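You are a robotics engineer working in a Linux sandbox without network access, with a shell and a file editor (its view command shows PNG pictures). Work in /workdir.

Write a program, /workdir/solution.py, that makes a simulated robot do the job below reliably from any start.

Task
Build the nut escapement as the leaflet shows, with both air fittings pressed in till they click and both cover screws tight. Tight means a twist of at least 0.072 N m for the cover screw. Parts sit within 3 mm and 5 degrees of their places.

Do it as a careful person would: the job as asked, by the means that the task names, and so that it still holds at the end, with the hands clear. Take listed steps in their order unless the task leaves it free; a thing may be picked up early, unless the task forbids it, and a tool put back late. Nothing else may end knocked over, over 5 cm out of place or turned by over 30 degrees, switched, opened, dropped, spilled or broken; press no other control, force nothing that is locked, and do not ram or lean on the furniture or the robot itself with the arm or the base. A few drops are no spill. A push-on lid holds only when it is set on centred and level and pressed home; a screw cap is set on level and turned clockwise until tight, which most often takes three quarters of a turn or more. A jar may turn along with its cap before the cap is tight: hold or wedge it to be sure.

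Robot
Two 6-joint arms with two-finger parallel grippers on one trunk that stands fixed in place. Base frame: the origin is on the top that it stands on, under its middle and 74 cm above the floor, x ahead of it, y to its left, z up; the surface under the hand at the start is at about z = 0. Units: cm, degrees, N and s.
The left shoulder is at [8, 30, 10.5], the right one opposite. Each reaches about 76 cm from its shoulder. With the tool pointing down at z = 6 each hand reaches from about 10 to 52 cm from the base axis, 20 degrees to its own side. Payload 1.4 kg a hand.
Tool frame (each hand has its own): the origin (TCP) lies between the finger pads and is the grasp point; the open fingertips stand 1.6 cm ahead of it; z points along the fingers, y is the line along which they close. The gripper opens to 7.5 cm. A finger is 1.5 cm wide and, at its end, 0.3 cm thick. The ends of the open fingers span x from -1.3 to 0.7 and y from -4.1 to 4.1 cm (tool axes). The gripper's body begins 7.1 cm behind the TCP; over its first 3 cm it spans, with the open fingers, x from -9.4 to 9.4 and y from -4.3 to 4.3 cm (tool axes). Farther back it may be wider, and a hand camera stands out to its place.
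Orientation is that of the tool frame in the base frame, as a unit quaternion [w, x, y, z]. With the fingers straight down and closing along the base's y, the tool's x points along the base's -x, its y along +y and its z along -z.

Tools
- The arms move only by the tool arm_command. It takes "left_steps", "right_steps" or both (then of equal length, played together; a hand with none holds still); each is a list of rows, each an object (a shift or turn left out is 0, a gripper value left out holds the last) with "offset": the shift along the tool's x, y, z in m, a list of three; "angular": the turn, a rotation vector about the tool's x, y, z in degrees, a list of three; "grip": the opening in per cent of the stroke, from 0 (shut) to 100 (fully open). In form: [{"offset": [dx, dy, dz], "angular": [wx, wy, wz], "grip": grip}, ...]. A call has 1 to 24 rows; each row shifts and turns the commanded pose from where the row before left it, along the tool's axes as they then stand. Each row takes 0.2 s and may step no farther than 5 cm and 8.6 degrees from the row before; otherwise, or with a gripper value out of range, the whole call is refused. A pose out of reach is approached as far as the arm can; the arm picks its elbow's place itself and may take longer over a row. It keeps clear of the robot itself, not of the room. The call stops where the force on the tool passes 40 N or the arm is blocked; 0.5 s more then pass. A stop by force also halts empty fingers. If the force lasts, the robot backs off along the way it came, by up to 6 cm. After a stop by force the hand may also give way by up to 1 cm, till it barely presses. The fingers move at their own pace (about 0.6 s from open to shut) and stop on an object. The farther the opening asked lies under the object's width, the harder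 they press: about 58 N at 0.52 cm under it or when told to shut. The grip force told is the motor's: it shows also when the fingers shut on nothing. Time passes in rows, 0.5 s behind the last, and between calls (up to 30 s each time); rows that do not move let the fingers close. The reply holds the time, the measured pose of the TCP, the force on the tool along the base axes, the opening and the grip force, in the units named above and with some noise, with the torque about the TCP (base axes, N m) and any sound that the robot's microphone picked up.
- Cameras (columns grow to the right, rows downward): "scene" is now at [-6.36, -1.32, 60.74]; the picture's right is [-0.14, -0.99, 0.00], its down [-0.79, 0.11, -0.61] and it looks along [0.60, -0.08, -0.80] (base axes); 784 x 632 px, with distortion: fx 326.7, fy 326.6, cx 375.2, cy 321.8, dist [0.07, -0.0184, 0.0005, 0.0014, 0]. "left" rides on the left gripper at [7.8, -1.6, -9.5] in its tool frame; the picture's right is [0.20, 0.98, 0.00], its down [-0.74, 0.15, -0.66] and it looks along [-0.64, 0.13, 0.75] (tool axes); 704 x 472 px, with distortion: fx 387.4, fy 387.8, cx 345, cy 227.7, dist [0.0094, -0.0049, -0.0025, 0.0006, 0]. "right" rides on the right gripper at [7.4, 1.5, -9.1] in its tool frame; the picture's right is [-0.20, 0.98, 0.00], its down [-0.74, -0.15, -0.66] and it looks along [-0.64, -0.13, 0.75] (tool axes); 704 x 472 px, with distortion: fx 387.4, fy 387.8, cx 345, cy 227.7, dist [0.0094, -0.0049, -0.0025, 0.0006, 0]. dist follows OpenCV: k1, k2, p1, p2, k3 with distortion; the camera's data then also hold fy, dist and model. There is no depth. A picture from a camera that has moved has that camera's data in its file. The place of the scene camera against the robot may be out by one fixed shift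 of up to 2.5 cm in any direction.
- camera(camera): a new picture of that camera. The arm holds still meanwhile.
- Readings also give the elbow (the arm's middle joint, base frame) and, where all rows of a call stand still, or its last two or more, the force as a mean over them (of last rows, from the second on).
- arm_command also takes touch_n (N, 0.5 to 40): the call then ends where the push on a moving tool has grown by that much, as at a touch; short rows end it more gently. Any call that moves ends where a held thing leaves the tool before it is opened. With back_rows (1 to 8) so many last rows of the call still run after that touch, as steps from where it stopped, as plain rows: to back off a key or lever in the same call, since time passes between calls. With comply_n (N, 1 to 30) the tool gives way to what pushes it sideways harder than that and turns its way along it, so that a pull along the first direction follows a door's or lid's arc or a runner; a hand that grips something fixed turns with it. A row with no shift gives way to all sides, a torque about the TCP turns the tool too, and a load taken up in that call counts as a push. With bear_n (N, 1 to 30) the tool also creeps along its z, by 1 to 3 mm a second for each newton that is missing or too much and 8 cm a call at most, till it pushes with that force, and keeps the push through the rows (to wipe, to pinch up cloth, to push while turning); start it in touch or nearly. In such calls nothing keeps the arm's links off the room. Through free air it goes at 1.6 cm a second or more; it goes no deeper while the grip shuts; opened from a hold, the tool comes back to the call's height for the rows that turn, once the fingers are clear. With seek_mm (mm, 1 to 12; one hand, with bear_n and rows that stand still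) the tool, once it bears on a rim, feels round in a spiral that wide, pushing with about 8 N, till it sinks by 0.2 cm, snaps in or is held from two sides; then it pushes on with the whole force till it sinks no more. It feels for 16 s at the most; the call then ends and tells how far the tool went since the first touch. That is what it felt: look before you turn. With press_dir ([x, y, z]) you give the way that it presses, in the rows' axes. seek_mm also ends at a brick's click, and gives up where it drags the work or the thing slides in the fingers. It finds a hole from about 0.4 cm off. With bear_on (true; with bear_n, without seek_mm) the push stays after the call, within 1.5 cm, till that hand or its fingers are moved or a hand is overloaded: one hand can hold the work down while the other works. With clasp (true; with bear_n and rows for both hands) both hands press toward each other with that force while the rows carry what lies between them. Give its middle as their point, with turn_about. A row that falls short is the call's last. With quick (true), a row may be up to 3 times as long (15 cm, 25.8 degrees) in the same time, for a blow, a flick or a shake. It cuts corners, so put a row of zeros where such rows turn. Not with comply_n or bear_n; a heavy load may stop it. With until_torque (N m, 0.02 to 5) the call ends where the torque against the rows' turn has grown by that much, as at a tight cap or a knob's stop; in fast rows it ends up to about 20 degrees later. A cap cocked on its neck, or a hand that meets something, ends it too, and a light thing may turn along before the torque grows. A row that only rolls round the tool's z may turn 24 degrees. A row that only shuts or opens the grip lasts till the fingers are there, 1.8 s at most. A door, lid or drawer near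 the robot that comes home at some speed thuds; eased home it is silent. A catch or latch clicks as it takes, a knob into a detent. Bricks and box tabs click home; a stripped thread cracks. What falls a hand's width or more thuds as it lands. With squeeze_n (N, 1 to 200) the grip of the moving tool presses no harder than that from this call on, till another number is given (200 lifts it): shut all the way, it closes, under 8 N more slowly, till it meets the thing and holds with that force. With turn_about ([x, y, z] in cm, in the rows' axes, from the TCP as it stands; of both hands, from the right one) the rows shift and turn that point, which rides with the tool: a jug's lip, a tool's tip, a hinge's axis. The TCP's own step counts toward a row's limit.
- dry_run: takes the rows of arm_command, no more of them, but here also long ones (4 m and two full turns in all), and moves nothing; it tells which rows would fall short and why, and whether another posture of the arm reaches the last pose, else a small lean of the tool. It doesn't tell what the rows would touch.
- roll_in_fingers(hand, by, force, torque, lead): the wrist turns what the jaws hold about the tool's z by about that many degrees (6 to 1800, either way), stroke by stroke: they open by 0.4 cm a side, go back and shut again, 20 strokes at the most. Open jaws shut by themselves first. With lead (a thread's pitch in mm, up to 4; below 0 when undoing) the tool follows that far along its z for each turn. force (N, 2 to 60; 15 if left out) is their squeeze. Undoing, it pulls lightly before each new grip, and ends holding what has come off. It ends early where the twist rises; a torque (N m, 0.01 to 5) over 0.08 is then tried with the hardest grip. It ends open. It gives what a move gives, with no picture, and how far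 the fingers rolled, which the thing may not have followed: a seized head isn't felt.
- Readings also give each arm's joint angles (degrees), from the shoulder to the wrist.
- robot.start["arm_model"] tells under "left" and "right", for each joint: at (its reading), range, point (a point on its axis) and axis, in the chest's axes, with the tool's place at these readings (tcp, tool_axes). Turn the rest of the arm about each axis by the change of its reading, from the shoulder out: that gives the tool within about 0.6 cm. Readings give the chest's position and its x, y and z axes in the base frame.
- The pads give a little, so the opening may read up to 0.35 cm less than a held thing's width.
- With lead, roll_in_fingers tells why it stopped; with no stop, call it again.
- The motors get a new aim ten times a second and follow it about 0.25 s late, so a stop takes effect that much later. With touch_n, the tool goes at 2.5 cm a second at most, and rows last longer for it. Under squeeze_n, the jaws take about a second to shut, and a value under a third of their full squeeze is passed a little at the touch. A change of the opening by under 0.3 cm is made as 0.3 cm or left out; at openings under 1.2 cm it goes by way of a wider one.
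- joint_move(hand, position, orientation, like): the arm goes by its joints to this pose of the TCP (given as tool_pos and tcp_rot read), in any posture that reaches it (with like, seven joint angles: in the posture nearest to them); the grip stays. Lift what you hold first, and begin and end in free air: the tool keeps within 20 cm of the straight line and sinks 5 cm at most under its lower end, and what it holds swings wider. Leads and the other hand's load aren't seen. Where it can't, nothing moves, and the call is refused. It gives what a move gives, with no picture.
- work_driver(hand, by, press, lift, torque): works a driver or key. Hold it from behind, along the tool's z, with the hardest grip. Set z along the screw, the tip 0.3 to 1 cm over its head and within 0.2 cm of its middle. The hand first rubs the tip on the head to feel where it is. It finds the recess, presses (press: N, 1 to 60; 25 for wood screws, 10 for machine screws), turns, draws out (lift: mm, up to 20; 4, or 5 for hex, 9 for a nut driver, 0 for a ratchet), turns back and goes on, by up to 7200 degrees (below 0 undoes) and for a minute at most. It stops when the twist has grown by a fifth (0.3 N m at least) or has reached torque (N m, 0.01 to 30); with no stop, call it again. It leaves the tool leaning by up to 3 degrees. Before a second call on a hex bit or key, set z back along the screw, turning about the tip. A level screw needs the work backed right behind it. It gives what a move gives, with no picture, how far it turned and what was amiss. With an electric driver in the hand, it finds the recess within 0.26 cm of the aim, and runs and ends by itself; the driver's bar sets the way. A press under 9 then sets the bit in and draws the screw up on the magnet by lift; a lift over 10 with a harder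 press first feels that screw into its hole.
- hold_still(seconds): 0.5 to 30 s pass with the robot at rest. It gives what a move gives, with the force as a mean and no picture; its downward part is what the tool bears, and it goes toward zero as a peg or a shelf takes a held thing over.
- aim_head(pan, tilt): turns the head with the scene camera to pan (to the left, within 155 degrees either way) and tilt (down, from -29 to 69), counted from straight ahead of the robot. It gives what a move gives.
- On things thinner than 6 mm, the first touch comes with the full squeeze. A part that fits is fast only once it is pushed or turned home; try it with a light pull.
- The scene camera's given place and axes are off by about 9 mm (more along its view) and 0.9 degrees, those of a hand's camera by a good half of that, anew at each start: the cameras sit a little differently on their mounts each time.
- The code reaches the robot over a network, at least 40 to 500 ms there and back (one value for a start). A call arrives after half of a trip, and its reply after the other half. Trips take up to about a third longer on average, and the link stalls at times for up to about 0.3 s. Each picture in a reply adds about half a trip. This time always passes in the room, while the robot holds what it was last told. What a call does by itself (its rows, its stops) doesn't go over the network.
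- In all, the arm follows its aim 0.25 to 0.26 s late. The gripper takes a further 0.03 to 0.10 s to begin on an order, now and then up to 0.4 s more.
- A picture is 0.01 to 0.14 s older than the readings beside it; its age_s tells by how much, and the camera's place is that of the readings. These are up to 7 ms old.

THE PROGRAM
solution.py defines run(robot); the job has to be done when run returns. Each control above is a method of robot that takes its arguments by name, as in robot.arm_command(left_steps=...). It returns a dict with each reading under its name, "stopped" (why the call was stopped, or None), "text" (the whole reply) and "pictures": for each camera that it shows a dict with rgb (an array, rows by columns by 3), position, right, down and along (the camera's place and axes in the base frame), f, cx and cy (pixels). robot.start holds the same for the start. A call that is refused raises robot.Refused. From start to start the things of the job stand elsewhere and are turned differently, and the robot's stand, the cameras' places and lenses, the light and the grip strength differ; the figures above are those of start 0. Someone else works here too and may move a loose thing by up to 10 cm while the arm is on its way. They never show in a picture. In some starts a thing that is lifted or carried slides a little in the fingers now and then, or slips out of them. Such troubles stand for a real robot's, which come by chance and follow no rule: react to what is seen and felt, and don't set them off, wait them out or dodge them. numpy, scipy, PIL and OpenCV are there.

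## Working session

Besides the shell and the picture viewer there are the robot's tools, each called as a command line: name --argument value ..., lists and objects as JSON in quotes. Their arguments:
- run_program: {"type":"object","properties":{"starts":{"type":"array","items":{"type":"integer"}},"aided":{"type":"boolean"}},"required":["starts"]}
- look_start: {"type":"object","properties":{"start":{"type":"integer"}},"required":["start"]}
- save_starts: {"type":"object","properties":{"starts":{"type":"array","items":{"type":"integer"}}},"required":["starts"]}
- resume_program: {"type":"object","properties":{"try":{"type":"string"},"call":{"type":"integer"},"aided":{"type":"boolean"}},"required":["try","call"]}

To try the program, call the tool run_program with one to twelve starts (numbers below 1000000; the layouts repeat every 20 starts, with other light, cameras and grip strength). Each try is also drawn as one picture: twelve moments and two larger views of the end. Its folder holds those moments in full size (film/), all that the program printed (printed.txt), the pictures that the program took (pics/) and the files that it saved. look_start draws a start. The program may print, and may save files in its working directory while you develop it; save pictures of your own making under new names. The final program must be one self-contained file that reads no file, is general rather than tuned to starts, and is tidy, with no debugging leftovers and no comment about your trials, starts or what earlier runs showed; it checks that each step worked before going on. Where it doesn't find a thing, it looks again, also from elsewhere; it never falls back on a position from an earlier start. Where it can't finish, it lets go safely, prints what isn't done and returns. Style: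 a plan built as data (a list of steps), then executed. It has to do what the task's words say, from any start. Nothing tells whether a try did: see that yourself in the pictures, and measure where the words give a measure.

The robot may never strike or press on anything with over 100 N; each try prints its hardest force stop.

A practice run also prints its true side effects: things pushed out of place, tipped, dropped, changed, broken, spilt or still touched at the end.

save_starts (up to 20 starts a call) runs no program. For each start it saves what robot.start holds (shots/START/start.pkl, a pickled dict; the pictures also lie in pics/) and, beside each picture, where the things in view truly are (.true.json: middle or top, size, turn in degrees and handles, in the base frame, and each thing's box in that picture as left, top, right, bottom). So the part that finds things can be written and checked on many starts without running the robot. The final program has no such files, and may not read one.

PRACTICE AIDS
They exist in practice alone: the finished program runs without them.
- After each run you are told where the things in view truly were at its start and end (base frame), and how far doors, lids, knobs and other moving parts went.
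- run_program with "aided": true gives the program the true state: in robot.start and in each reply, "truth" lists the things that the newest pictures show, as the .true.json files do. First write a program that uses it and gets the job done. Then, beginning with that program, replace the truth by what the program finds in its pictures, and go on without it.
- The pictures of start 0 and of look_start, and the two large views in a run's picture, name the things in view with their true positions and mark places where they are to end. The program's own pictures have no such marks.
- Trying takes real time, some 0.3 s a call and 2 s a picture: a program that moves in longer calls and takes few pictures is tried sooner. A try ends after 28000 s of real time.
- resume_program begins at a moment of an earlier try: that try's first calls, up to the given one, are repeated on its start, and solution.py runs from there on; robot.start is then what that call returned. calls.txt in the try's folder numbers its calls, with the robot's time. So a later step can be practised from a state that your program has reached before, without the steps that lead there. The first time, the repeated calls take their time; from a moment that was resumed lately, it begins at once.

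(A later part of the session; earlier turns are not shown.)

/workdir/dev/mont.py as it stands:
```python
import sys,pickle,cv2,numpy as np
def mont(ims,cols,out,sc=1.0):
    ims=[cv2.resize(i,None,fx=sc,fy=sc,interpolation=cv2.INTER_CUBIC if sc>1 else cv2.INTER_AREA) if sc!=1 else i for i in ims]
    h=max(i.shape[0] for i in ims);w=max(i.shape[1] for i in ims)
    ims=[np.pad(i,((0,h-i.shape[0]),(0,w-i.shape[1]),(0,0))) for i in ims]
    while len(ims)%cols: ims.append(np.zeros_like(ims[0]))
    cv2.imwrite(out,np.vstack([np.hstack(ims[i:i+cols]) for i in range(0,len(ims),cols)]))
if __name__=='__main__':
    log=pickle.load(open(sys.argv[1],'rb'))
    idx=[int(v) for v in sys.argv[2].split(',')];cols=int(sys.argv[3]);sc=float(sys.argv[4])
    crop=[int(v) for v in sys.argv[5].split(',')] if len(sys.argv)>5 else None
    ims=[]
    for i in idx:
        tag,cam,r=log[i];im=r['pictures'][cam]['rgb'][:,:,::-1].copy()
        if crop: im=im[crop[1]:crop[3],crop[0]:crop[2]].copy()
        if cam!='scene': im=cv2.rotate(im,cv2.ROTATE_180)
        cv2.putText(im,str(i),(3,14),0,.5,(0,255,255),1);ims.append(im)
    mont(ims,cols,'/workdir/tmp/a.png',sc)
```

```bash
cd /workdir; cat dev/a_geom.py dev/vis0.py dev/ba.py
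```

```text
import math

import cv2
import numpy as np
from scipy.spatial.transform import Rotation


# ---------------------------------------------------------------------------
# Poses: 4 x 4 matrices, lengths in cm, angles in degrees
# ---------------------------------------------------------------------------

X, Y, Z = np.eye(3)


def unit(v):
    v = np.asarray(v, float)
    return v / np.maximum(np.linalg.norm(v, axis=-1, keepdims=True), 1e-12)


def norm(v):
    return float(np.linalg.norm(v))


def wrap(angle):
    return (angle + 180.0) % 360.0 - 180.0


def rotation(vector):
    return cv2.Rodrigues(np.radians(np.asarray(vector, float)))[0]


def rotation_vector(matrix):
    return Rotation.from_matrix(matrix[:3, :3]).as_rotvec(degrees=True)


def pose(position=(0, 0, 0), matrix=None):
    result = np.eye(4)
    result[:3, 3] = position
    if matrix is not None:
        result[:3, :3] = matrix
    return result


def shift(x=0.0, y=0.0, z=0.0):
    return pose((x, y, z))


def turn(axis, angle):
    return pose(matrix=rotation(np.asarray(axis, float) * angle))


def flat(x, y, z=0.0, yaw=0.0):
    return shift(x, y, z) @ turn(Z, yaw)


def inverse(p):
    return pose(-p[:3, :3].T @ p[:3, 3], p[:3, :3].T)


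def apply(p, points):
    return np.asarray(points, float) @ p[:3, :3].T + p[:3, 3]


def twist_of(p):
    return np.r_[p[:3, 3], rotation_vector(p)]


def from_twist(twist):
    return pose(twist[:3], rotation(twist[3:]))


def yaw_of(p):
    return math.degrees(math.atan2(p[1, 0] - p[0, 1], p[0, 0] + p[1, 1]))


def angle_between(a, b):
    return math.degrees(math.acos(np.clip(unit(a) @ unit(b), -1.0, 1.0)))


def tilt_of(p):
    return angle_between(p[:3, 2], Z)


def swing(a, b):
    """The smallest rotation that takes direction a to direction b."""
    return rotation(unit(np.cross(a, b) + 1e-12) * angle_between(a, b))


def between(a, b, share):
    step = rotation_vector(a[:3, :3].T @ b[:3, :3])
    return pose(a[:3, 3] + share * (b[:3, 3] - a[:3, 3]), a[:3, :3] @ rotation(share * step))

from a_geom import *
from scipy.spatial import ConvexHull
import pickle

class Shape:
    def __init__(s, step=0.25):
        s.step=step; s.P=np.zeros((0,3)); s.T=np.zeros((0,3)); s.W=np.zeros(0); s.rods=[]; s.solids=[]; s.tag=[]; s.cur=''
    def _add(s,P,T,w):
        s.P=np.vstack([s.P,P]); s.T=np.vstack([s.T,np.broadcast_to(T,P.shape)]); s.W=np.r_[s.W,np.full(len(P),w)]; s.tag+=[s.cur]*len(P)
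    def line(s,a,b,w=1.0,n=None):
        a=np.array(a,float);b=np.array(b,float)
        n=n or max(2,int(round(round(norm(b-a)+0.013,0)/s.step)))
        s._add(a+(b-a)*((np.arange(n)+.5)/n)[:,None],unit(b-a),w)
    def loop(s,pts,w=1.0):
        for a,b in zip(pts,list(pts[1:])+[pts[0]]): s.line(a,b,w)
    def circle(s,c,r,axis=Z,w=1.0,n=16):
        u=unit(np.cross(axis,[.3,.5,.81]));v=np.cross(axis,u)
        a=np.arange(n)[:,None]*2*np.pi/n
        s._add(np.array(c)+r*(np.cos(a)*u+np.sin(a)*v),-np.sin(a)*u+np.cos(a)*v,w)
    def solid(s,pts):
        eq=ConvexHull(pts).equations
        s.solids.append(np.unique(eq.round(6),axis=0))
    def prism(s,poly,z0,z1,w=1.0,bottom=0.5,edges=True):
        top=[(x,y,z1) for x,y in poly];bot=[(x,y,z0) for x,y in poly]
        s.solid(top+bot)
        if edges:
            s.loop(top,w)
            if bottom: s.loop(bot,w*bottom)
            for a,b in zip(top,bot): s.line(a,b,w*.7)
    def box(s,x0,x1,y0,y1,z0,z1,**k):
        s.prism([(x0,y0),(x1,y0),(x1,y1),(x0,y1)],z0,z1,**k)
    def rod(s,a,b,r,w=1.0,n=4,ends=(0,1),r2=None):
        a=np.array(a,float);b=np.array(b,float);ax=unit(b-a);r2=r if r2 is None else r2
        s.rods.append((a,b,r,r2,w,n,s.cur))
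        u=unit(np.cross(ax,[.3,.5,.81]));v=np.cross(ax,u);an=np.arange(10)[:,None]*2*np.pi/10
        ring=np.cos(an)*u+np.sin(an)*v
        s.solid(np.vstack([a+r*ring,b+r2*ring]))
        if ends[0]: s.circle(a,r,ax,w*ends[0])
        if ends[1]: s.circle(b,r2,ax,w*ends[1])
    def edges(s,eye):
        P=[s.P];T=[s.T];W=[s.W];tag=list(s.tag)
        for a,b,r,r2,w,n,tg in s.rods:
            ax=unit(b-a);d=eye-a;d=d-ax*(d@ax);L=max(norm(d),r*1.01);d=unit(d);side=np.cross(ax,d)
            t=((np.arange(n)+.5)/n)[:,None];c=r/L
            for sg in(1,-1):
                o=c*d+sg*math.sqrt(1-c*c)*side
                P.append(a+(b-a)*t+(r+(r2-r)*t)*o);T.append(np.tile(unit(b-a+(r2-r)*o),(n,1)));W.append(np.full(n,w));tag+=[tg]*n
        s.alltag=np.array(tag)
        return np.vstack(P),np.vstack(T),np.concatenate(W)
    def hides(s,eye,P,grow=-0.015):
        hid=np.zeros(len(P),bool)
        for eq in s.solids:
            e=eq[:,:3]@eye+eq[:,3]-grow; p=P@eq[:,:3].T+eq[:,3]-grow
            with np.errstate(divide='ignore',invalid='ignore'): t=e/(e-p)
            tin=np.where((e>0)&(p<e),t,0).max(1); tout=np.where((e<=0)&(p>e),t,1).min(1)
            hid|=(tin<np.minimum(tout,1))&~((e>0)&(p>0)).any(1)
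        return hid

class Pic:
    def __init__(s,d,gamma=1.0):
        s.d=d;s.rgb=d['rgb'];s.f=np.array([d['f'],d.get('fy',d['f'])]);s.c=np.array([d['cx'],d['cy']]);s.k=np.array(d.get('dist',[0]*5),float)
        s.pose=pose(d['position'],Rotation.from_matrix(np.array([d['right'],d['down'],d['along']]).T).as_matrix())
        s.im=cv2.GaussianBlur((s.rgb.astype(np.float32)/255)**gamma,(0,0),0.6);s.gamma=gamma
        s.mask=None
    def project(s,P):
        z=np.maximum(P[...,2],0.5);x=P[...,0]/z;y=P[...,1]/z;r=np.minimum(x*x+y*y,2.6);k=s.k
        g=1+r*(k[0]+r*(k[1]+r*k[4]))
        return np.stack([x*g+2*k[2]*x*y+k[3]*(r+2*x*x),y*g+k[2]*(r+2*y*y)+2*k[3]*x*y],-1)*s.f+s.c
    def rays(s,uv):
        K=np.array([[s.f[0],0,s.c[0]],[0,s.f[1],s.c[1]],[0,0,1]])
        n=cv2.undistortPoints(np.array(uv,float).reshape(-1,1,2),K,s.k).reshape(-1,2)
        return np.c_[n,np.ones(len(n))]
    def inside(s,uv,m=3):
        h,w=s.rgb.shape[:2]
        ok=(uv[:,0]>m)&(uv[:,0]<w-1-m)&(uv[:,1]>m)&(uv[:,1]<h-1-m)
        if s.mask is not None:
            i=np.clip(uv.round().astype(int),0,[w-1,h-1]);ok&=~s.mask[i[:,1],i[:,0]]
        return ok
    def candidates(s,uv,n,R,K=4):
        t=np.arange(-R-1.5,R+1.6,0.5);tg=np.c_[-n[:,1],n[:,0]]
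        prof=0
        for o in(-1,0,1):
            g=(uv+o*tg)[:,None,:]+t[None,:,None]*n[:,None,:]
            prof=prof+cv2.remap(s.im,g.astype(np.float32),None,cv2.INTER_CUBIC,borderMode=cv2.BORDER_REPLICATE)/3
        d=prof[:,2:]-prof[:,:-2];lv=np.maximum((prof[:,2:]+prof[:,:-2]).mean(2)/2,1e-3)
        g=np.linalg.norm(d,axis=2);t=t[1:-1]
        a,b,c=g[:,:-2],g[:,1:-1],g[:,2:]
        pk=(b>a)&(b>=c)
        st=np.where(pk,b/(s.gamma*lv[:,1:-1]**(1-1/s.gamma))/(lv[:,1:-1]**(1/s.gamma)+0.15),0)
        off=t[1:-1]+0.25*(a-c)/np.minimum(a-2*b+c,-1e-9)*pk
        i=np.argsort(-st,1)[:,:K];r=np.arange(len(uv))[:,None]
        return off[r,i],st[r,i]

def visible(pic,shape,T,occ=()):
    eye=inverse(T)[:3,3];P,Tn,W=shape.edges(eye)
    C=apply(T,P);uv=pic.project(C)
    ok=pic.inside(uv)&(C[:,2]>2)
    ok[ok]=~shape.hides(eye,P[ok])
    for sh,To,grow in occ:
        Ti=inverse(To);ok[ok]=~sh.hides(Ti[:3,3],apply(Ti,C[ok]),grow)
    d=pic.project(C+0.01*Tn@T[:3,:3].T)-uv
    ok&=np.linalg.norm(d,axis=1)>0.2*0.01*pic.f[0]/np.maximum(C[:,2],1)
    d=unit(d)
    return ok,P,W,uv,np.c_[-d[:,1],d[:,0]]

def jac(pic,T,P,n):
    C=apply(T,P);z=C[:,2]
    g=np.c_[n[:,0]*pic.f[0]/z,n[:,1]*pic.f[1]/z,-(n[:,0]*pic.f[0]*C[:,0]+n[:,1]*pic.f[1]*C[:,1])/z**2]@T[:3,:3]
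    return np.c_[g,np.cross(P,g)*np.pi/180]

def pick(off,st,r,sig,floor=0.03):
    q=st**2/(st**2+0.06**2)*np.sqrt(np.minimum(st,0.6))
    l=q*np.exp(-0.5*((off-r[:,None])/sig)**2);S=l.sum(1)
    return (l*off).sum(1)/np.maximum(S,1e-12),S/(S+floor)

def fit(pic,shape,T,sig=(8,5,3,2,1.3,.9,.7),prior=(1,1,1,6,6,6),occ=(),T0=None):
    T0=T if T0 is None else T0;L=np.diag(1/np.array(prior,float)**2)
    for s in sig:
        ok,P,W,uv,n=visible(pic,shape,T,occ);P,W,uv,n=P[ok],W[ok],uv[ok],n[ok]
        if len(P)<6: return T,dict(score=0,n=0)
        off,st=pic.candidates(uv,n,max(3,round(2.5*s)))
        for it in range(4):
            r=((pic.project(apply(T,P))-uv)*n).sum(1);tg,w=pick(off,st,r,s)
            Jm=jac(pic,T,P,n);ww=w*W/(2*s)**2
            H=Jm.T@(Jm*ww[:,None])+L
            T=T@from_twist(np.linalg.solve(H,Jm.T@(ww*(tg-r))-L@twist_of(inverse(T0)@T)))
    r=((pic.project(apply(T,P))-uv)*n).sum(1);tg,w=pick(off,st,r,s)
    return T,dict(score=float((w*W).sum()/W.sum()),n=len(P),ok=ok,uv=uv,nrm=n,tg=tg,w=w,W=W,res=tg-r,rms=float(np.sqrt((w*(tg-r)**2).sum()/w.sum())),cov=np.linalg.inv(H))

def overlay(pic,items,sc=2,crop=None,rot=True):
    im=cv2.resize(pic.rgb[:,:,::-1],None,fx=sc,fy=sc,interpolation=cv2.INTER_CUBIC);U=[]
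    for k,(shape,T,occ) in enumerate(items):
        ok,P,W,uv,n=visible(pic,shape,T,occ);U.append(uv[ok])
        for u in uv[ok]:
            c=((u+.5)*sc-.5);cv2.circle(im,(int(c[0]*16),int(c[1]*16)),12,[(0,255,0),(255,0,255),(0,255,255),(255,255,0)][k%4],-1,cv2.LINE_AA,4)
    if crop is not None:
        if np.isscalar(crop):
            c=(U[0].min(0)+U[0].max(0))/2 if len(U[0]) else pic.c;h,w=pic.rgb.shape[:2]
            x0=int(np.clip(c[0]-crop/2,0,w-crop));y0=int(np.clip(c[1]-crop/2,0,h-crop));crop=(x0,y0,x0+crop,y0+crop)
        im=im[int(crop[1]*sc):int(crop[3]*sc),int(crop[0]*sc):int(crop[2]*sc)]
    return cv2.rotate(im,cv2.ROTATE_180) if rot else im.copy()
from vis0 import *
from mont import mont
def load(path,idx,gamma=1.0,mask=True):
    log=pickle.load(open(path,'rb'));out=[]
    for i in idx:
        tag,cam,r=log[i];p=Pic(r['pictures'][cam],gamma);p.r=r;p.cam=cam;p.i=i
        if mask and cam!='scene': p.mask=np.load(f'/workdir/tmp/mask_{cam}.npy')
        out.append(p)
    return out
def multi(pic,shape,T,n=12,sp=(1,1,.5,2,2,3),sig=(20,14,10,7,5,3,2,1.3,.9),prior=(2,2,2,5,5,8),seed=0):
    rng=np.random.default_rng(seed);best=None
    for k in range(n):
        Tk=T@from_twist(rng.normal(size=6)*sp*(k>0))
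        Tk,info=fit(pic,shape,Tk,sig=sig[(k%3)*2 if k else 0:],prior=prior,T0=T)
        if info['n']>10 and (best is None or info['score']>best[1]['score']): best=(Tk,info)
    return best
def bundle(pics,Ts,make,par,free,sigs=(3,2,1.5,1,.8,.7,.7),verbose=True,pw=1.0):
    par=dict(par);Ts=list(Ts)
    for s in sigs:
        sh=make(par);shs=[make({**par,k:par[k]+1e-4}) for k in free]
        m=len(free);H=np.eye(m)*pw;g=np.zeros(m);keep=[];ss=0;sw=0
        for pic,T in zip(pics,Ts):
            ok,P,W,uv,n=visible(pic,sh,T,getattr(pic,'occ',()));eye=inverse(T)[:3,3]
            off,st=pic.candidates(uv[ok],n[ok],max(3,round(2.5*s)));tg,w=pick(off,st,np.zeros(ok.sum()),s)
            w=w*W[ok]/(s*s);A=jac(pic,T,P[ok],n[ok])
            B=np.array([((pic.project(apply(T,q.edges(eye)[0][ok]))-uv[ok])*n[ok]).sum(1)/1e-4 for q in shs]).T
            Haa=A.T@(A*w[:,None])+np.diag([1,1,1,.05,.05,.05]);Hab=A.T@(B*w[:,None]);ga=A.T@(w*tg)
            H+=B.T@(B*w[:,None])-Hab.T@np.linalg.solve(Haa,Hab);g+=B.T@(w*tg)-Hab.T@np.linalg.solve(Haa,ga);keep.append((Haa,Hab,ga))
            ss+=(w*tg**2).sum();sw+=w.sum()
        d=np.linalg.solve(H,g)
        for k,v in zip(free,d): par[k]+=v
        Ts=[T@from_twist(np.linalg.solve(Haa,ga-Hab@d)) for T,(Haa,Hab,ga) in zip(Ts,keep)]
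    sd=np.sqrt(np.diag(np.linalg.inv(H)))
    if verbose: print('rms',round(math.sqrt(ss/sw),3),' '.join(f'{k}={par[k]:.3f}({e:.3f})' for k,e in zip(free,sd)))
    return par,Ts
```

```bash
cd /workdir; cat dev/kin0.py dev/mv0.py dev/m_base.py dev/m_fing2.py dev/mont.py
```

```text
import numpy as np, math, pickle, time
from scipy.spatial.transform import Rotation as Rot

def rotv(v): return Rot.from_rotvec(v).as_matrix()
def Rz(d): return rotv([0,0,math.radians(d)])
def Ry(d): return rotv([0,math.radians(d),0])
def Rx(d): return rotv([math.radians(d),0,0])
DOWN=np.diag([-1.,1.,-1.])
def quat2R(q): return Rot.from_quat([q[1],q[2],q[3],q[0]]).as_matrix()
def R2quat(R):
    x,y,z,w=Rot.from_matrix(R).as_quat(); return [float(w),float(x),float(y),float(z)]
J=[0,1,3,4,5,6]
class Kin:
    def __init__(s,start,side):
        m=start['arm_model'][side]
        c=np.array(start['chest position'])
        s.at=np.array(m['at'])[J]; s.rng=np.array(m['range'])[J]
        s.pt=np.array(m['point'])[J]+c; s.ax=np.array(m['axis'])[J]
        s.ax/=np.linalg.norm(s.ax,axis=1)[:,None]
        s.p=np.array(m['tcp'])+c
        s.R=Rot.from_matrix(np.array(m['tool_axes']).T).as_matrix()
    def fk(s,q,jac=False):
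        R=np.eye(3);t=np.zeros(3);P=[];A=[]
        for i in range(6):
            P.append(R@s.pt[i]+t);A.append(R@s.ax[i])
            r=rotv(s.ax[i]*math.radians(q[i]-s.at[i]))
            t=R@(s.pt[i]-r@s.pt[i])+t;R=R@r
        p=R@s.p+t;Rt=R@s.R
        if not jac: return p,Rt
        P=np.array(P);A=np.array(A)
        return p,Rt,np.vstack([np.cross(A,p-P).T,A.T]),P
    def ik(s,p,R,q0):
        q=np.array(q0,float)
        for it in range(60):
            pp,RR,Jm,_=s.fk(q,True)
            e=np.r_[p-pp,20*Rot.from_matrix(R@RR.T).as_rotvec()]
            if np.linalg.norm(e)<1e-3: break
            Jm[3:]*=20
            d=np.linalg.solve(Jm.T@Jm+0.5*np.eye(6),Jm.T@e)
            d*=min(1,0.4/np.abs(d).max())
            q=np.clip(q+np.degrees(d),s.rng[:,0],s.rng[:,1])
        return q,np.linalg.norm(e)
def pose(r,side): return np.array(r[side+'_tool_pos']),quat2R(r[side+'_tcp_rot'])
def joints(r,side): return np.array(r[side+'_joint angles'])[J]
def rows_to(p0,R0,p1,R1,step=3.0,ang=7.0,grip=None):
    rv=Rot.from_matrix(R0.T@R1).as_rotvec()
    n=max(1,math.ceil(np.linalg.norm(p1-p0)/step),math.ceil(math.degrees(np.linalg.norm(rv))/ang))
    rows=[];R=R0
    for i in range(n):
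        row={'offset':[float(v) for v in R.T@(p1-p0)/n/100],'angular':[float(v) for v in np.degrees(rv)/n]}
        if grip is not None: row['grip']=grip
        rows.append(row);R=R@rotv(rv/n)
    return rows
np.set_printoptions(suppress=True,linewidth=200)
class Bot:
    def __init__(s,robot):
        s.robot=robot;s.r=robot.start;s.log=[]
        s.kin={h:Kin(robot.start,h) for h in('left','right')}
        s.cmd={h:pose(s.r,h) for h in s.kin}
        s.cam={}
        for h in s.kin:
            c=robot.start['pictures'][h];p,R=pose(s.r,h)
            s.cam[h]=(R.T@(c['position']-p),R.T@np.array([c['right'],c['down'],c['along']]).T)
    def ok(s,side,p,R):
        k=s.kin[side];q0=k.at.copy();q0[0]=math.degrees(math.atan2(p[1]-k.pt[0][1],p[0]-6))*k.ax[0][2]
        q,e=k.ik(np.array(p,float),R,q0)
        return e<0.02 and (np.minimum(q-k.rng[:,0],k.rng[:,1]-q)>1.5).all() and q[2]>30
    def go(s,side,p,R,grip=None,step=3.0,**kw):
        p=np.array(p,float)
        if not s.ok(side,p,R):
            print('unreachable',p);return None
        p0,R0=s.cmd[side]
        rows=rows_to(p0,R0,p,R,grip=grip,step=step)
        for i in range(0,len(rows),24):
            t=time.time()
            s.r=s.robot.arm_command(**{side+'_steps':rows[i:i+24]},**kw)
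        s.cmd[side]=(p,R)
        s.show(side,'go')
        return s.r
    def show(s,side,tag):
        p,R=s.cmd[side];p1,R1=pose(s.r,side)
        print(tag,side,p.round(2),'err',(p1-p).round(2),np.degrees(Rot.from_matrix(R1@R.T).as_rotvec()).round(2),s.r['stopped'],'t',s.r['time'],s.r[side+'_wrist_force'],joints(s.r,side),s.r[side+'_opening'])
    def jm(s,side,p,R):
        try: s.r=s.robot.joint_move(hand=side,position=[float(v) for v in p],orientation=R2quat(R))
        except s.robot.Refused as e:
            print('refused',e);return None
        s.cmd[side]=(np.array(p,float),R);s.show(side,'jm');return s.r
    def still(s,side,n=1,**kw):
        s.r=s.robot.arm_command(**{side+'_steps':[{}]*n},**kw);s.show(side,'still')
    def snap(s,cam,tag=''):
        r=dict(s.r);r.update(s.robot.camera(camera=cam));r['cmd']=dict(s.cmd)
        print('snap',len(s.log),tag)
        s.log.append((tag,cam,r));return r
    def view(s,side,P,R,d,tag,v=-0.25,u=0):
        c,Rc=s.cam[side]
        p=np.array(P)-R@(c+Rc@np.array([u,v,1.])*d)
        if s.go(side,p,R): 
            s.still(side);s.snap(side,tag)
    def save(s,name='log.pkl'):
        pickle.dump(s.log,open(name,'wb'))
from ba import *
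par=dict(L=9.75,W=7.75,h=1.2,xa=-7.25,xb=1.75,ya=-4.9,yb=-1.6,xs=-2.75,rs=.27,r=.3,rt=.17,ch=.15,top=4.3,xr=6.8,yr0=-4.45,yr1=-.45,topr=2.5,xc=4.5,yc0=3.4,yc1=6.,topc=2.4,sx0=3.5,sx1=5.5,sy0=-6.3,sy1=-5.3,sz=2.0)
def make(p):
    s=Shape(.4);s.box(-p['L'],p['L'],-p['W'],p['W'],0,p['h'],bottom=.15)
    s.step=.15;s.box(p['sx0'],p['sx1'],p['sy0'],p['sy1'],p['h'],p['sz'],bottom=.3)
    for x,y,t in[(x,y,p['top']) for x in(p['xa'],p['xb']) for y in(p['ya'],p['yb'])]+[(p['xr'],p['yr0'],p['topr']),(p['xr'],p['yr1'],p['topr']),(p['xc'],p['yc0'],p['topc']),(p['xc'],p['yc1'],p['topc'])]:
        s.rod((x,y,p['h']),(x,y,t-p['ch']),p['r'],ends=(.3,1));s.circle((x,y,t),p['rt'],n=8)
    for y in(p['ya'],p['yb']): s.circle((p['xs'],y,p['h']),p['rs'])
    return s
if __name__=='__main__':
    pics=load('../runs/004_start0/log.pkl',range(4,34));sh=make(par)
    Tw=flat(32.8,-7.8,0,-90);Ts=[];corr=np.eye(4)
    for p in pics:
        T,info=multi(p,sh,corr@inverse(p.pose)@Tw,n=9);Ts.append(T)
        print(p.i,round(info['score'],2),round(info['rms'],2),twist_of(inverse(Tw)@p.pose@T).round(2))
        if info['score']>.5: corr=T@inverse(inverse(p.pose)@Tw)
    pickle.dump(Ts,open('../tmp/baseT.pkl','wb'))
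    mont([overlay(pics[i],[(sh,Ts[i],())],1.3) for i in(0,10,14,24)],2,'../tmp/a.png')
import m_fing
from m_fing import *
base=dict(xn0=.8,zt=.89,xn1=1.1,xf0=-.38,ztf=.89,xf1=-2.35,xf2=-4.5,t0=.23,zk=-1.87,yk=.66,xk=.88,yn=2.0,xn=.95,yp=.25,yf1=.03,yf2=.13)
par={k+f:v for k,v in base.items() for f in'AB'};par['y0']=-.03
def verts(p,f):
    q={k:p[k+f] for k in base};y0=p['y0']
    return dict(tn=(q['xn0'],y0,q['zt']),tf=(q['xf0'],y0,q['ztf']),to=(q['xn0'],q['t0'],q['zt']),rn=(q['xn1'],q['yp'],-6.),f1=(q['xf1'],q['yf1'],-1.2),f2=(q['xf2'],q['yf2'],-4),k=(q['xk'],q['yk'],q['zk']),kn=(q['xn'],q['yn'],-5.5))
def make(p,o):
    s=Shape(.25)
    for sg,f in((-1,'A'),(1,'B')):
        v={k:np.array([x,sg*(o/2+y),z]) for k,(x,y,z) in verts(p,f).items()}
        for a,b,w,n in(('tn','rn',.4,24),('tn','tf',1,8),('tf','f1',1,12),('f1','f2',1,12),('to','k',1,14),('k','kn',1,16),('tn','to',1,4)): s.line(v[a],v[b],w,n=n)
        m=v['tn']+(v['rn']-v['tn'])*.4
        s.solid([v['tn'],v['tf'],v['to'],v['f1'],v['k'],m]);s.solid([v['f1'],v['k'],m,v['kn'],v['rn'],v['f2']])
    return s
m_fing.make=make
if __name__=='__main__':
    _,Ts=pickle.load(open('../tmp/fing.pkl','rb'));Ts=dict(Ts);groups=[]
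    for s in(3,15,17):
        for cam,idx in(('right',(1,2,3,4)),('left',(44,45,46,47))):
            pics=load(f'../runs/005_start{s}/log.pkl',idx,mask=False)
            T0=inverse(pics[0].pose)@toolpose(pics[0].r,cam)
            groups.append(dict(pics=[(p,p.r[cam+'_opening']) for p in pics],T0=T0,name=(s,cam),T=Ts[s,cam]))
    p=group_bundle(groups,par,list(par),(3,3,2,2,1.5,1,1,.7,.7))
    sh=make(p,7.5)
    for s in range(20):
        if s in(3,15,17): continue
        st=pickle.load(open(f'../shots/{s}/start.pkl','rb'))
        for cam in('left','right'):
            pic=Pic(st['pictures'][cam]);T0=inverse(pic.pose)@toolpose(st,cam)
            T,info=multi(pic,sh,T0,n=15,sp=(.6,.5,.6,.1,.1,.1),prior=(1,1,1,1,1,1))
            if info['score']>.6: groups.append(dict(pics=[(pic,7.5)],T0=T0,T=T,name=(s,cam)))
            else: print('skip',s,cam,info['score'])
    p=group_bundle(groups,p,list(par),(2,1.5,1,1,.7,.7,.7,.6))
    E=np.array([twist_of(G['T']@inverse(G['T0'])) for G in groups]);print(len(E),E.mean(0).round(2),E.std(0).round(2),np.abs(E).max(0).round(2))
    for G in groups[:8]: print(G['name'],twist_of(G['T']@inverse(G['T0'])).round(2),np.sqrt(np.diag(G['cov'])).round(3))
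    for f in'AB': print(f,{k:np.round(v,2).tolist() for k,v in verts(p,f).items()})
    pickle.dump((p,[(G['name'],G['T']) for G in groups]),open('../tmp/fing2.pkl','wb'))
import sys,pickle,cv2,numpy as np
def mont(ims,cols,out,sc=1.0):
    ims=[cv2.resize(i,None,fx=sc,fy=sc,interpolation=cv2.INTER_CUBIC if sc>1 else cv2.INTER_AREA) if sc!=1 else i for i in ims]
    h=max(i.shape[0] for i in ims);w=max(i.shape[1] for i in ims)
    ims=[np.pad(i,((0,h-i.shape[0]),(0,w-i.shape[1]),(0,0))) for i in ims]
    while len(ims)%cols: ims.append(np.zeros_like(ims[0]))
    cv2.imwrite(out,np.vstack([np.hstack(ims[i:i+cols]) for i in range(0,len(ims),cols)]))
if __name__=='__main__':
    log=pickle.load(open(sys.argv[1],'rb'))
    idx=[int(v) for v in sys.argv[2].split(',')];cols=int(sys.argv[3]);sc=float(sys.argv[4])
    crop=[int(v) for v in sys.argv[5].split(',')] if len(sys.argv)>5 else None
    ims=[]
    for i in idx:
        tag,cam,r=log[i];im=r['pictures'][cam]['rgb'][:,:,::-1].copy()
        if crop: im=im[crop[1]:crop[3],crop[0]:crop[2]].copy()
        if cam!='scene': im=cv2.rotate(im,cv2.ROTATE_180)
        cv2.putText(im,str(i),(3,14),0,.5,(0,255,255),1);ims.append(im)
    mont(ims,cols,'/workdir/tmp/a.png',sc)
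```

```bash
cd /workdir; cat dev/t5.py dev/p3.py; python3 dev/mont.py runs/004_start0/log.pkl 0,1,2,3 2 1.2
```

```text
from m_fing2 import *
import m_base
fp,FT=pickle.load(open('../tmp/fing2.pkl','rb'));FT=dict(FT)
bp=dict(L=9.73,W=7.745,h=1.8,xa=-7.25,xb=1.75,ya=-4.9,yb=-1.6,xs=-2.74,rs=.3,r=.29,rt=.29,ch=0,top=4.18,xr=6.807,yr0=-4.445,yr1=-.445,topr=3.05,xc=4.505,yc0=3.455,yc1=6.06,topc=2.87,sx0=3.56,sx1=5.47,sy0=-6.28,sy1=-5.35,sz=2.58)
sh=m_base.make(bp);fing=make(fp,7.5);data={}
for s in(3,15,17):
    for cam,idx in(('right',range(5,44)),('left',range(48,87))):
        pics=load(f'../runs/005_start{s}/log.pkl',idx,mask=False);Tct=FT[s,cam]@shift(.18,0,-.42)
        Tw=flat(32.8,2.2,0,-90);out=[];corr=np.eye(4)
        for p in pics:
            m=np.zeros(p.rgb.shape[:2],bool);m[385:]=True;p.mask=m
            for eq in [0]:
                g=np.mgrid[0:704:4,0:472:4].reshape(2,-1).T;Ti=inverse(FT[s,cam])
                h=fing.hides(Ti[:3,3],apply(Ti,p.rays(g)*30),.15).reshape(176,118).T
                p.mask|=cv2.resize(h.astype(np.uint8),(704,472),interpolation=cv2.INTER_NEAREST)>0
            tool=inverse(inverse(pics[0].pose)@toolpose(pics[0].r,cam))
            rd=toolpose(p.r,cam)
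            T0=Tct@inverse(corr@rd)@Tw
            T,info=multi(p,sh,T0,n=1,sig=(8,5,3,2,1.3,.9,.7))
            if info['score']<.7: T,info=multi(p,sh,T0,n=24,sp=(1.2,1.2,.5,2,2,3),sig=(20,14,10,7,5,3,2,1.3,.9,.7))
            true=Tw@inverse(T)@Tct
            if info['score']>.62:
                corr=pose(true[:3,3]-true[:3,:3]@rd[:3,:3].T@rd[:3,3],true[:3,:3]@rd[:3,:3].T) if p.i-idx[0]>=20 else np.eye(4)
                out.append(dict(i=p.i-idx[0],q=np.array(p.r[cam+'_joint angles'])[kin0.J],rd=rd,true=true,camrd=p.pose,cov=info['cov'],score=info['score'],T=T,Tct=Tct,cmd=pose(*p.r['cmd'][cam]),F=p.r[cam+'_mean force'],M=p.r[cam+'_moment']))
        data[s,cam]=out
        E=np.array([np.r_[o['true'][:3,3]-o['rd'][:3,3],rotation_vector(o['true'][:3,:3]@o['rd'][:3,:3].T)] for o in out if o['i']<20])
        print(s,cam,len(out),'mean',E.mean(0).round(2),'sd',E.std(0).round(2),flush=True)
pickle.dump(data,open('../tmp/kin.pkl','wb'))
def run(robot):
    b=Bot(robot);rng=np.random.default_rng(1)
    yb={-90:0}
    tr=robot.start['truth']
    base=[t for t in tr if t['name']=='escapement base']
    print([(t['name'],t['centre']) for t in tr])
    B=np.array(base[0]['centre']) if base else np.array([32.8,2.2,2])
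    for side,sg in(('right',-1),('left',1)):
        b.go(side,[30,sg*30,12],Ry(-10)@DOWN)
        b.go(side,[20,sg*50,12],Rz(sg*55)@Ry(-5)@DOWN)
    b.snap('scene','scene')
    for side,sg in(('right',-1),('left',1)):
        for g in(100,66,33,0):
            b.r=robot.arm_command(**{side+'_steps':[{'grip':g}]});b.show(side,'grip');b.snap(side,'fing')
        b.r=robot.arm_command(**{side+'_steps':[{'grip':100}]})
        b.go(side,[30,sg*30,12],Ry(-10)@DOWN)
        n=0
        while n<20:
            roll=rng.uniform(-110,110);P=B+[rng.uniform(-6,6),rng.uniform(-6,6),0]
            a=math.degrees(math.atan2(P[1]-sg*30,P[0]-6))
            R=Rz(a)@Ry(rng.uniform(-45,5))@Rx(rng.uniform(-25,25))@Rz(roll)@DOWN
            c,Rc=b.cam[side];p=P-R@(c+Rc@np.array([0,-.15,1.])*rng.uniform(16,32))
            if not(9<p[2]<20 and p[0]<43 and math.hypot(p[0]-6,p[1]-sg*30)>22 and (p+R@c)[2]>13 and b.ok(side,p,R)): continue
            if b.jm(side,p,R):
                b.still(side,2);b.snap(side,'kin');n+=1
        a=math.degrees(math.atan2(B[1]-sg*30,B[0]-6));R=Rz(a)@Ry(-8)@DOWN;p=np.array([B[0]-1,B[1]+2*sg,9])
        b.jm(side,p,R);b.still(side,3);b.snap(side,'small')
        if side=='right' or True:
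            for ax in(np.eye(3)[1],np.eye(3)[0],np.eye(3)[2]):
                for d in(.4,.8,.6,.4,.2,0):
                    b.go(side,p+Rz(a)@ax*d,R);b.still(side,2);b.snap(side,'small')
        b.jm(side,[30,sg*30,12],Ry(-10)@DOWN)
    # each hand looks at the other
    b.jm('left',[30,6,14],Rz(-45)@Ry(-15)@DOWN)
    for roll in(0,45,90):
        b.jm('left',[30,6,14],Rz(-45)@Ry(-15)@Rz(roll)@DOWN)
        if roll==0: b.jm('right',[30,-8,20],Rz(60)@Ry(-48)@DOWN)
        b.still('right',2);b.snap('right','other')
    b.save()
```

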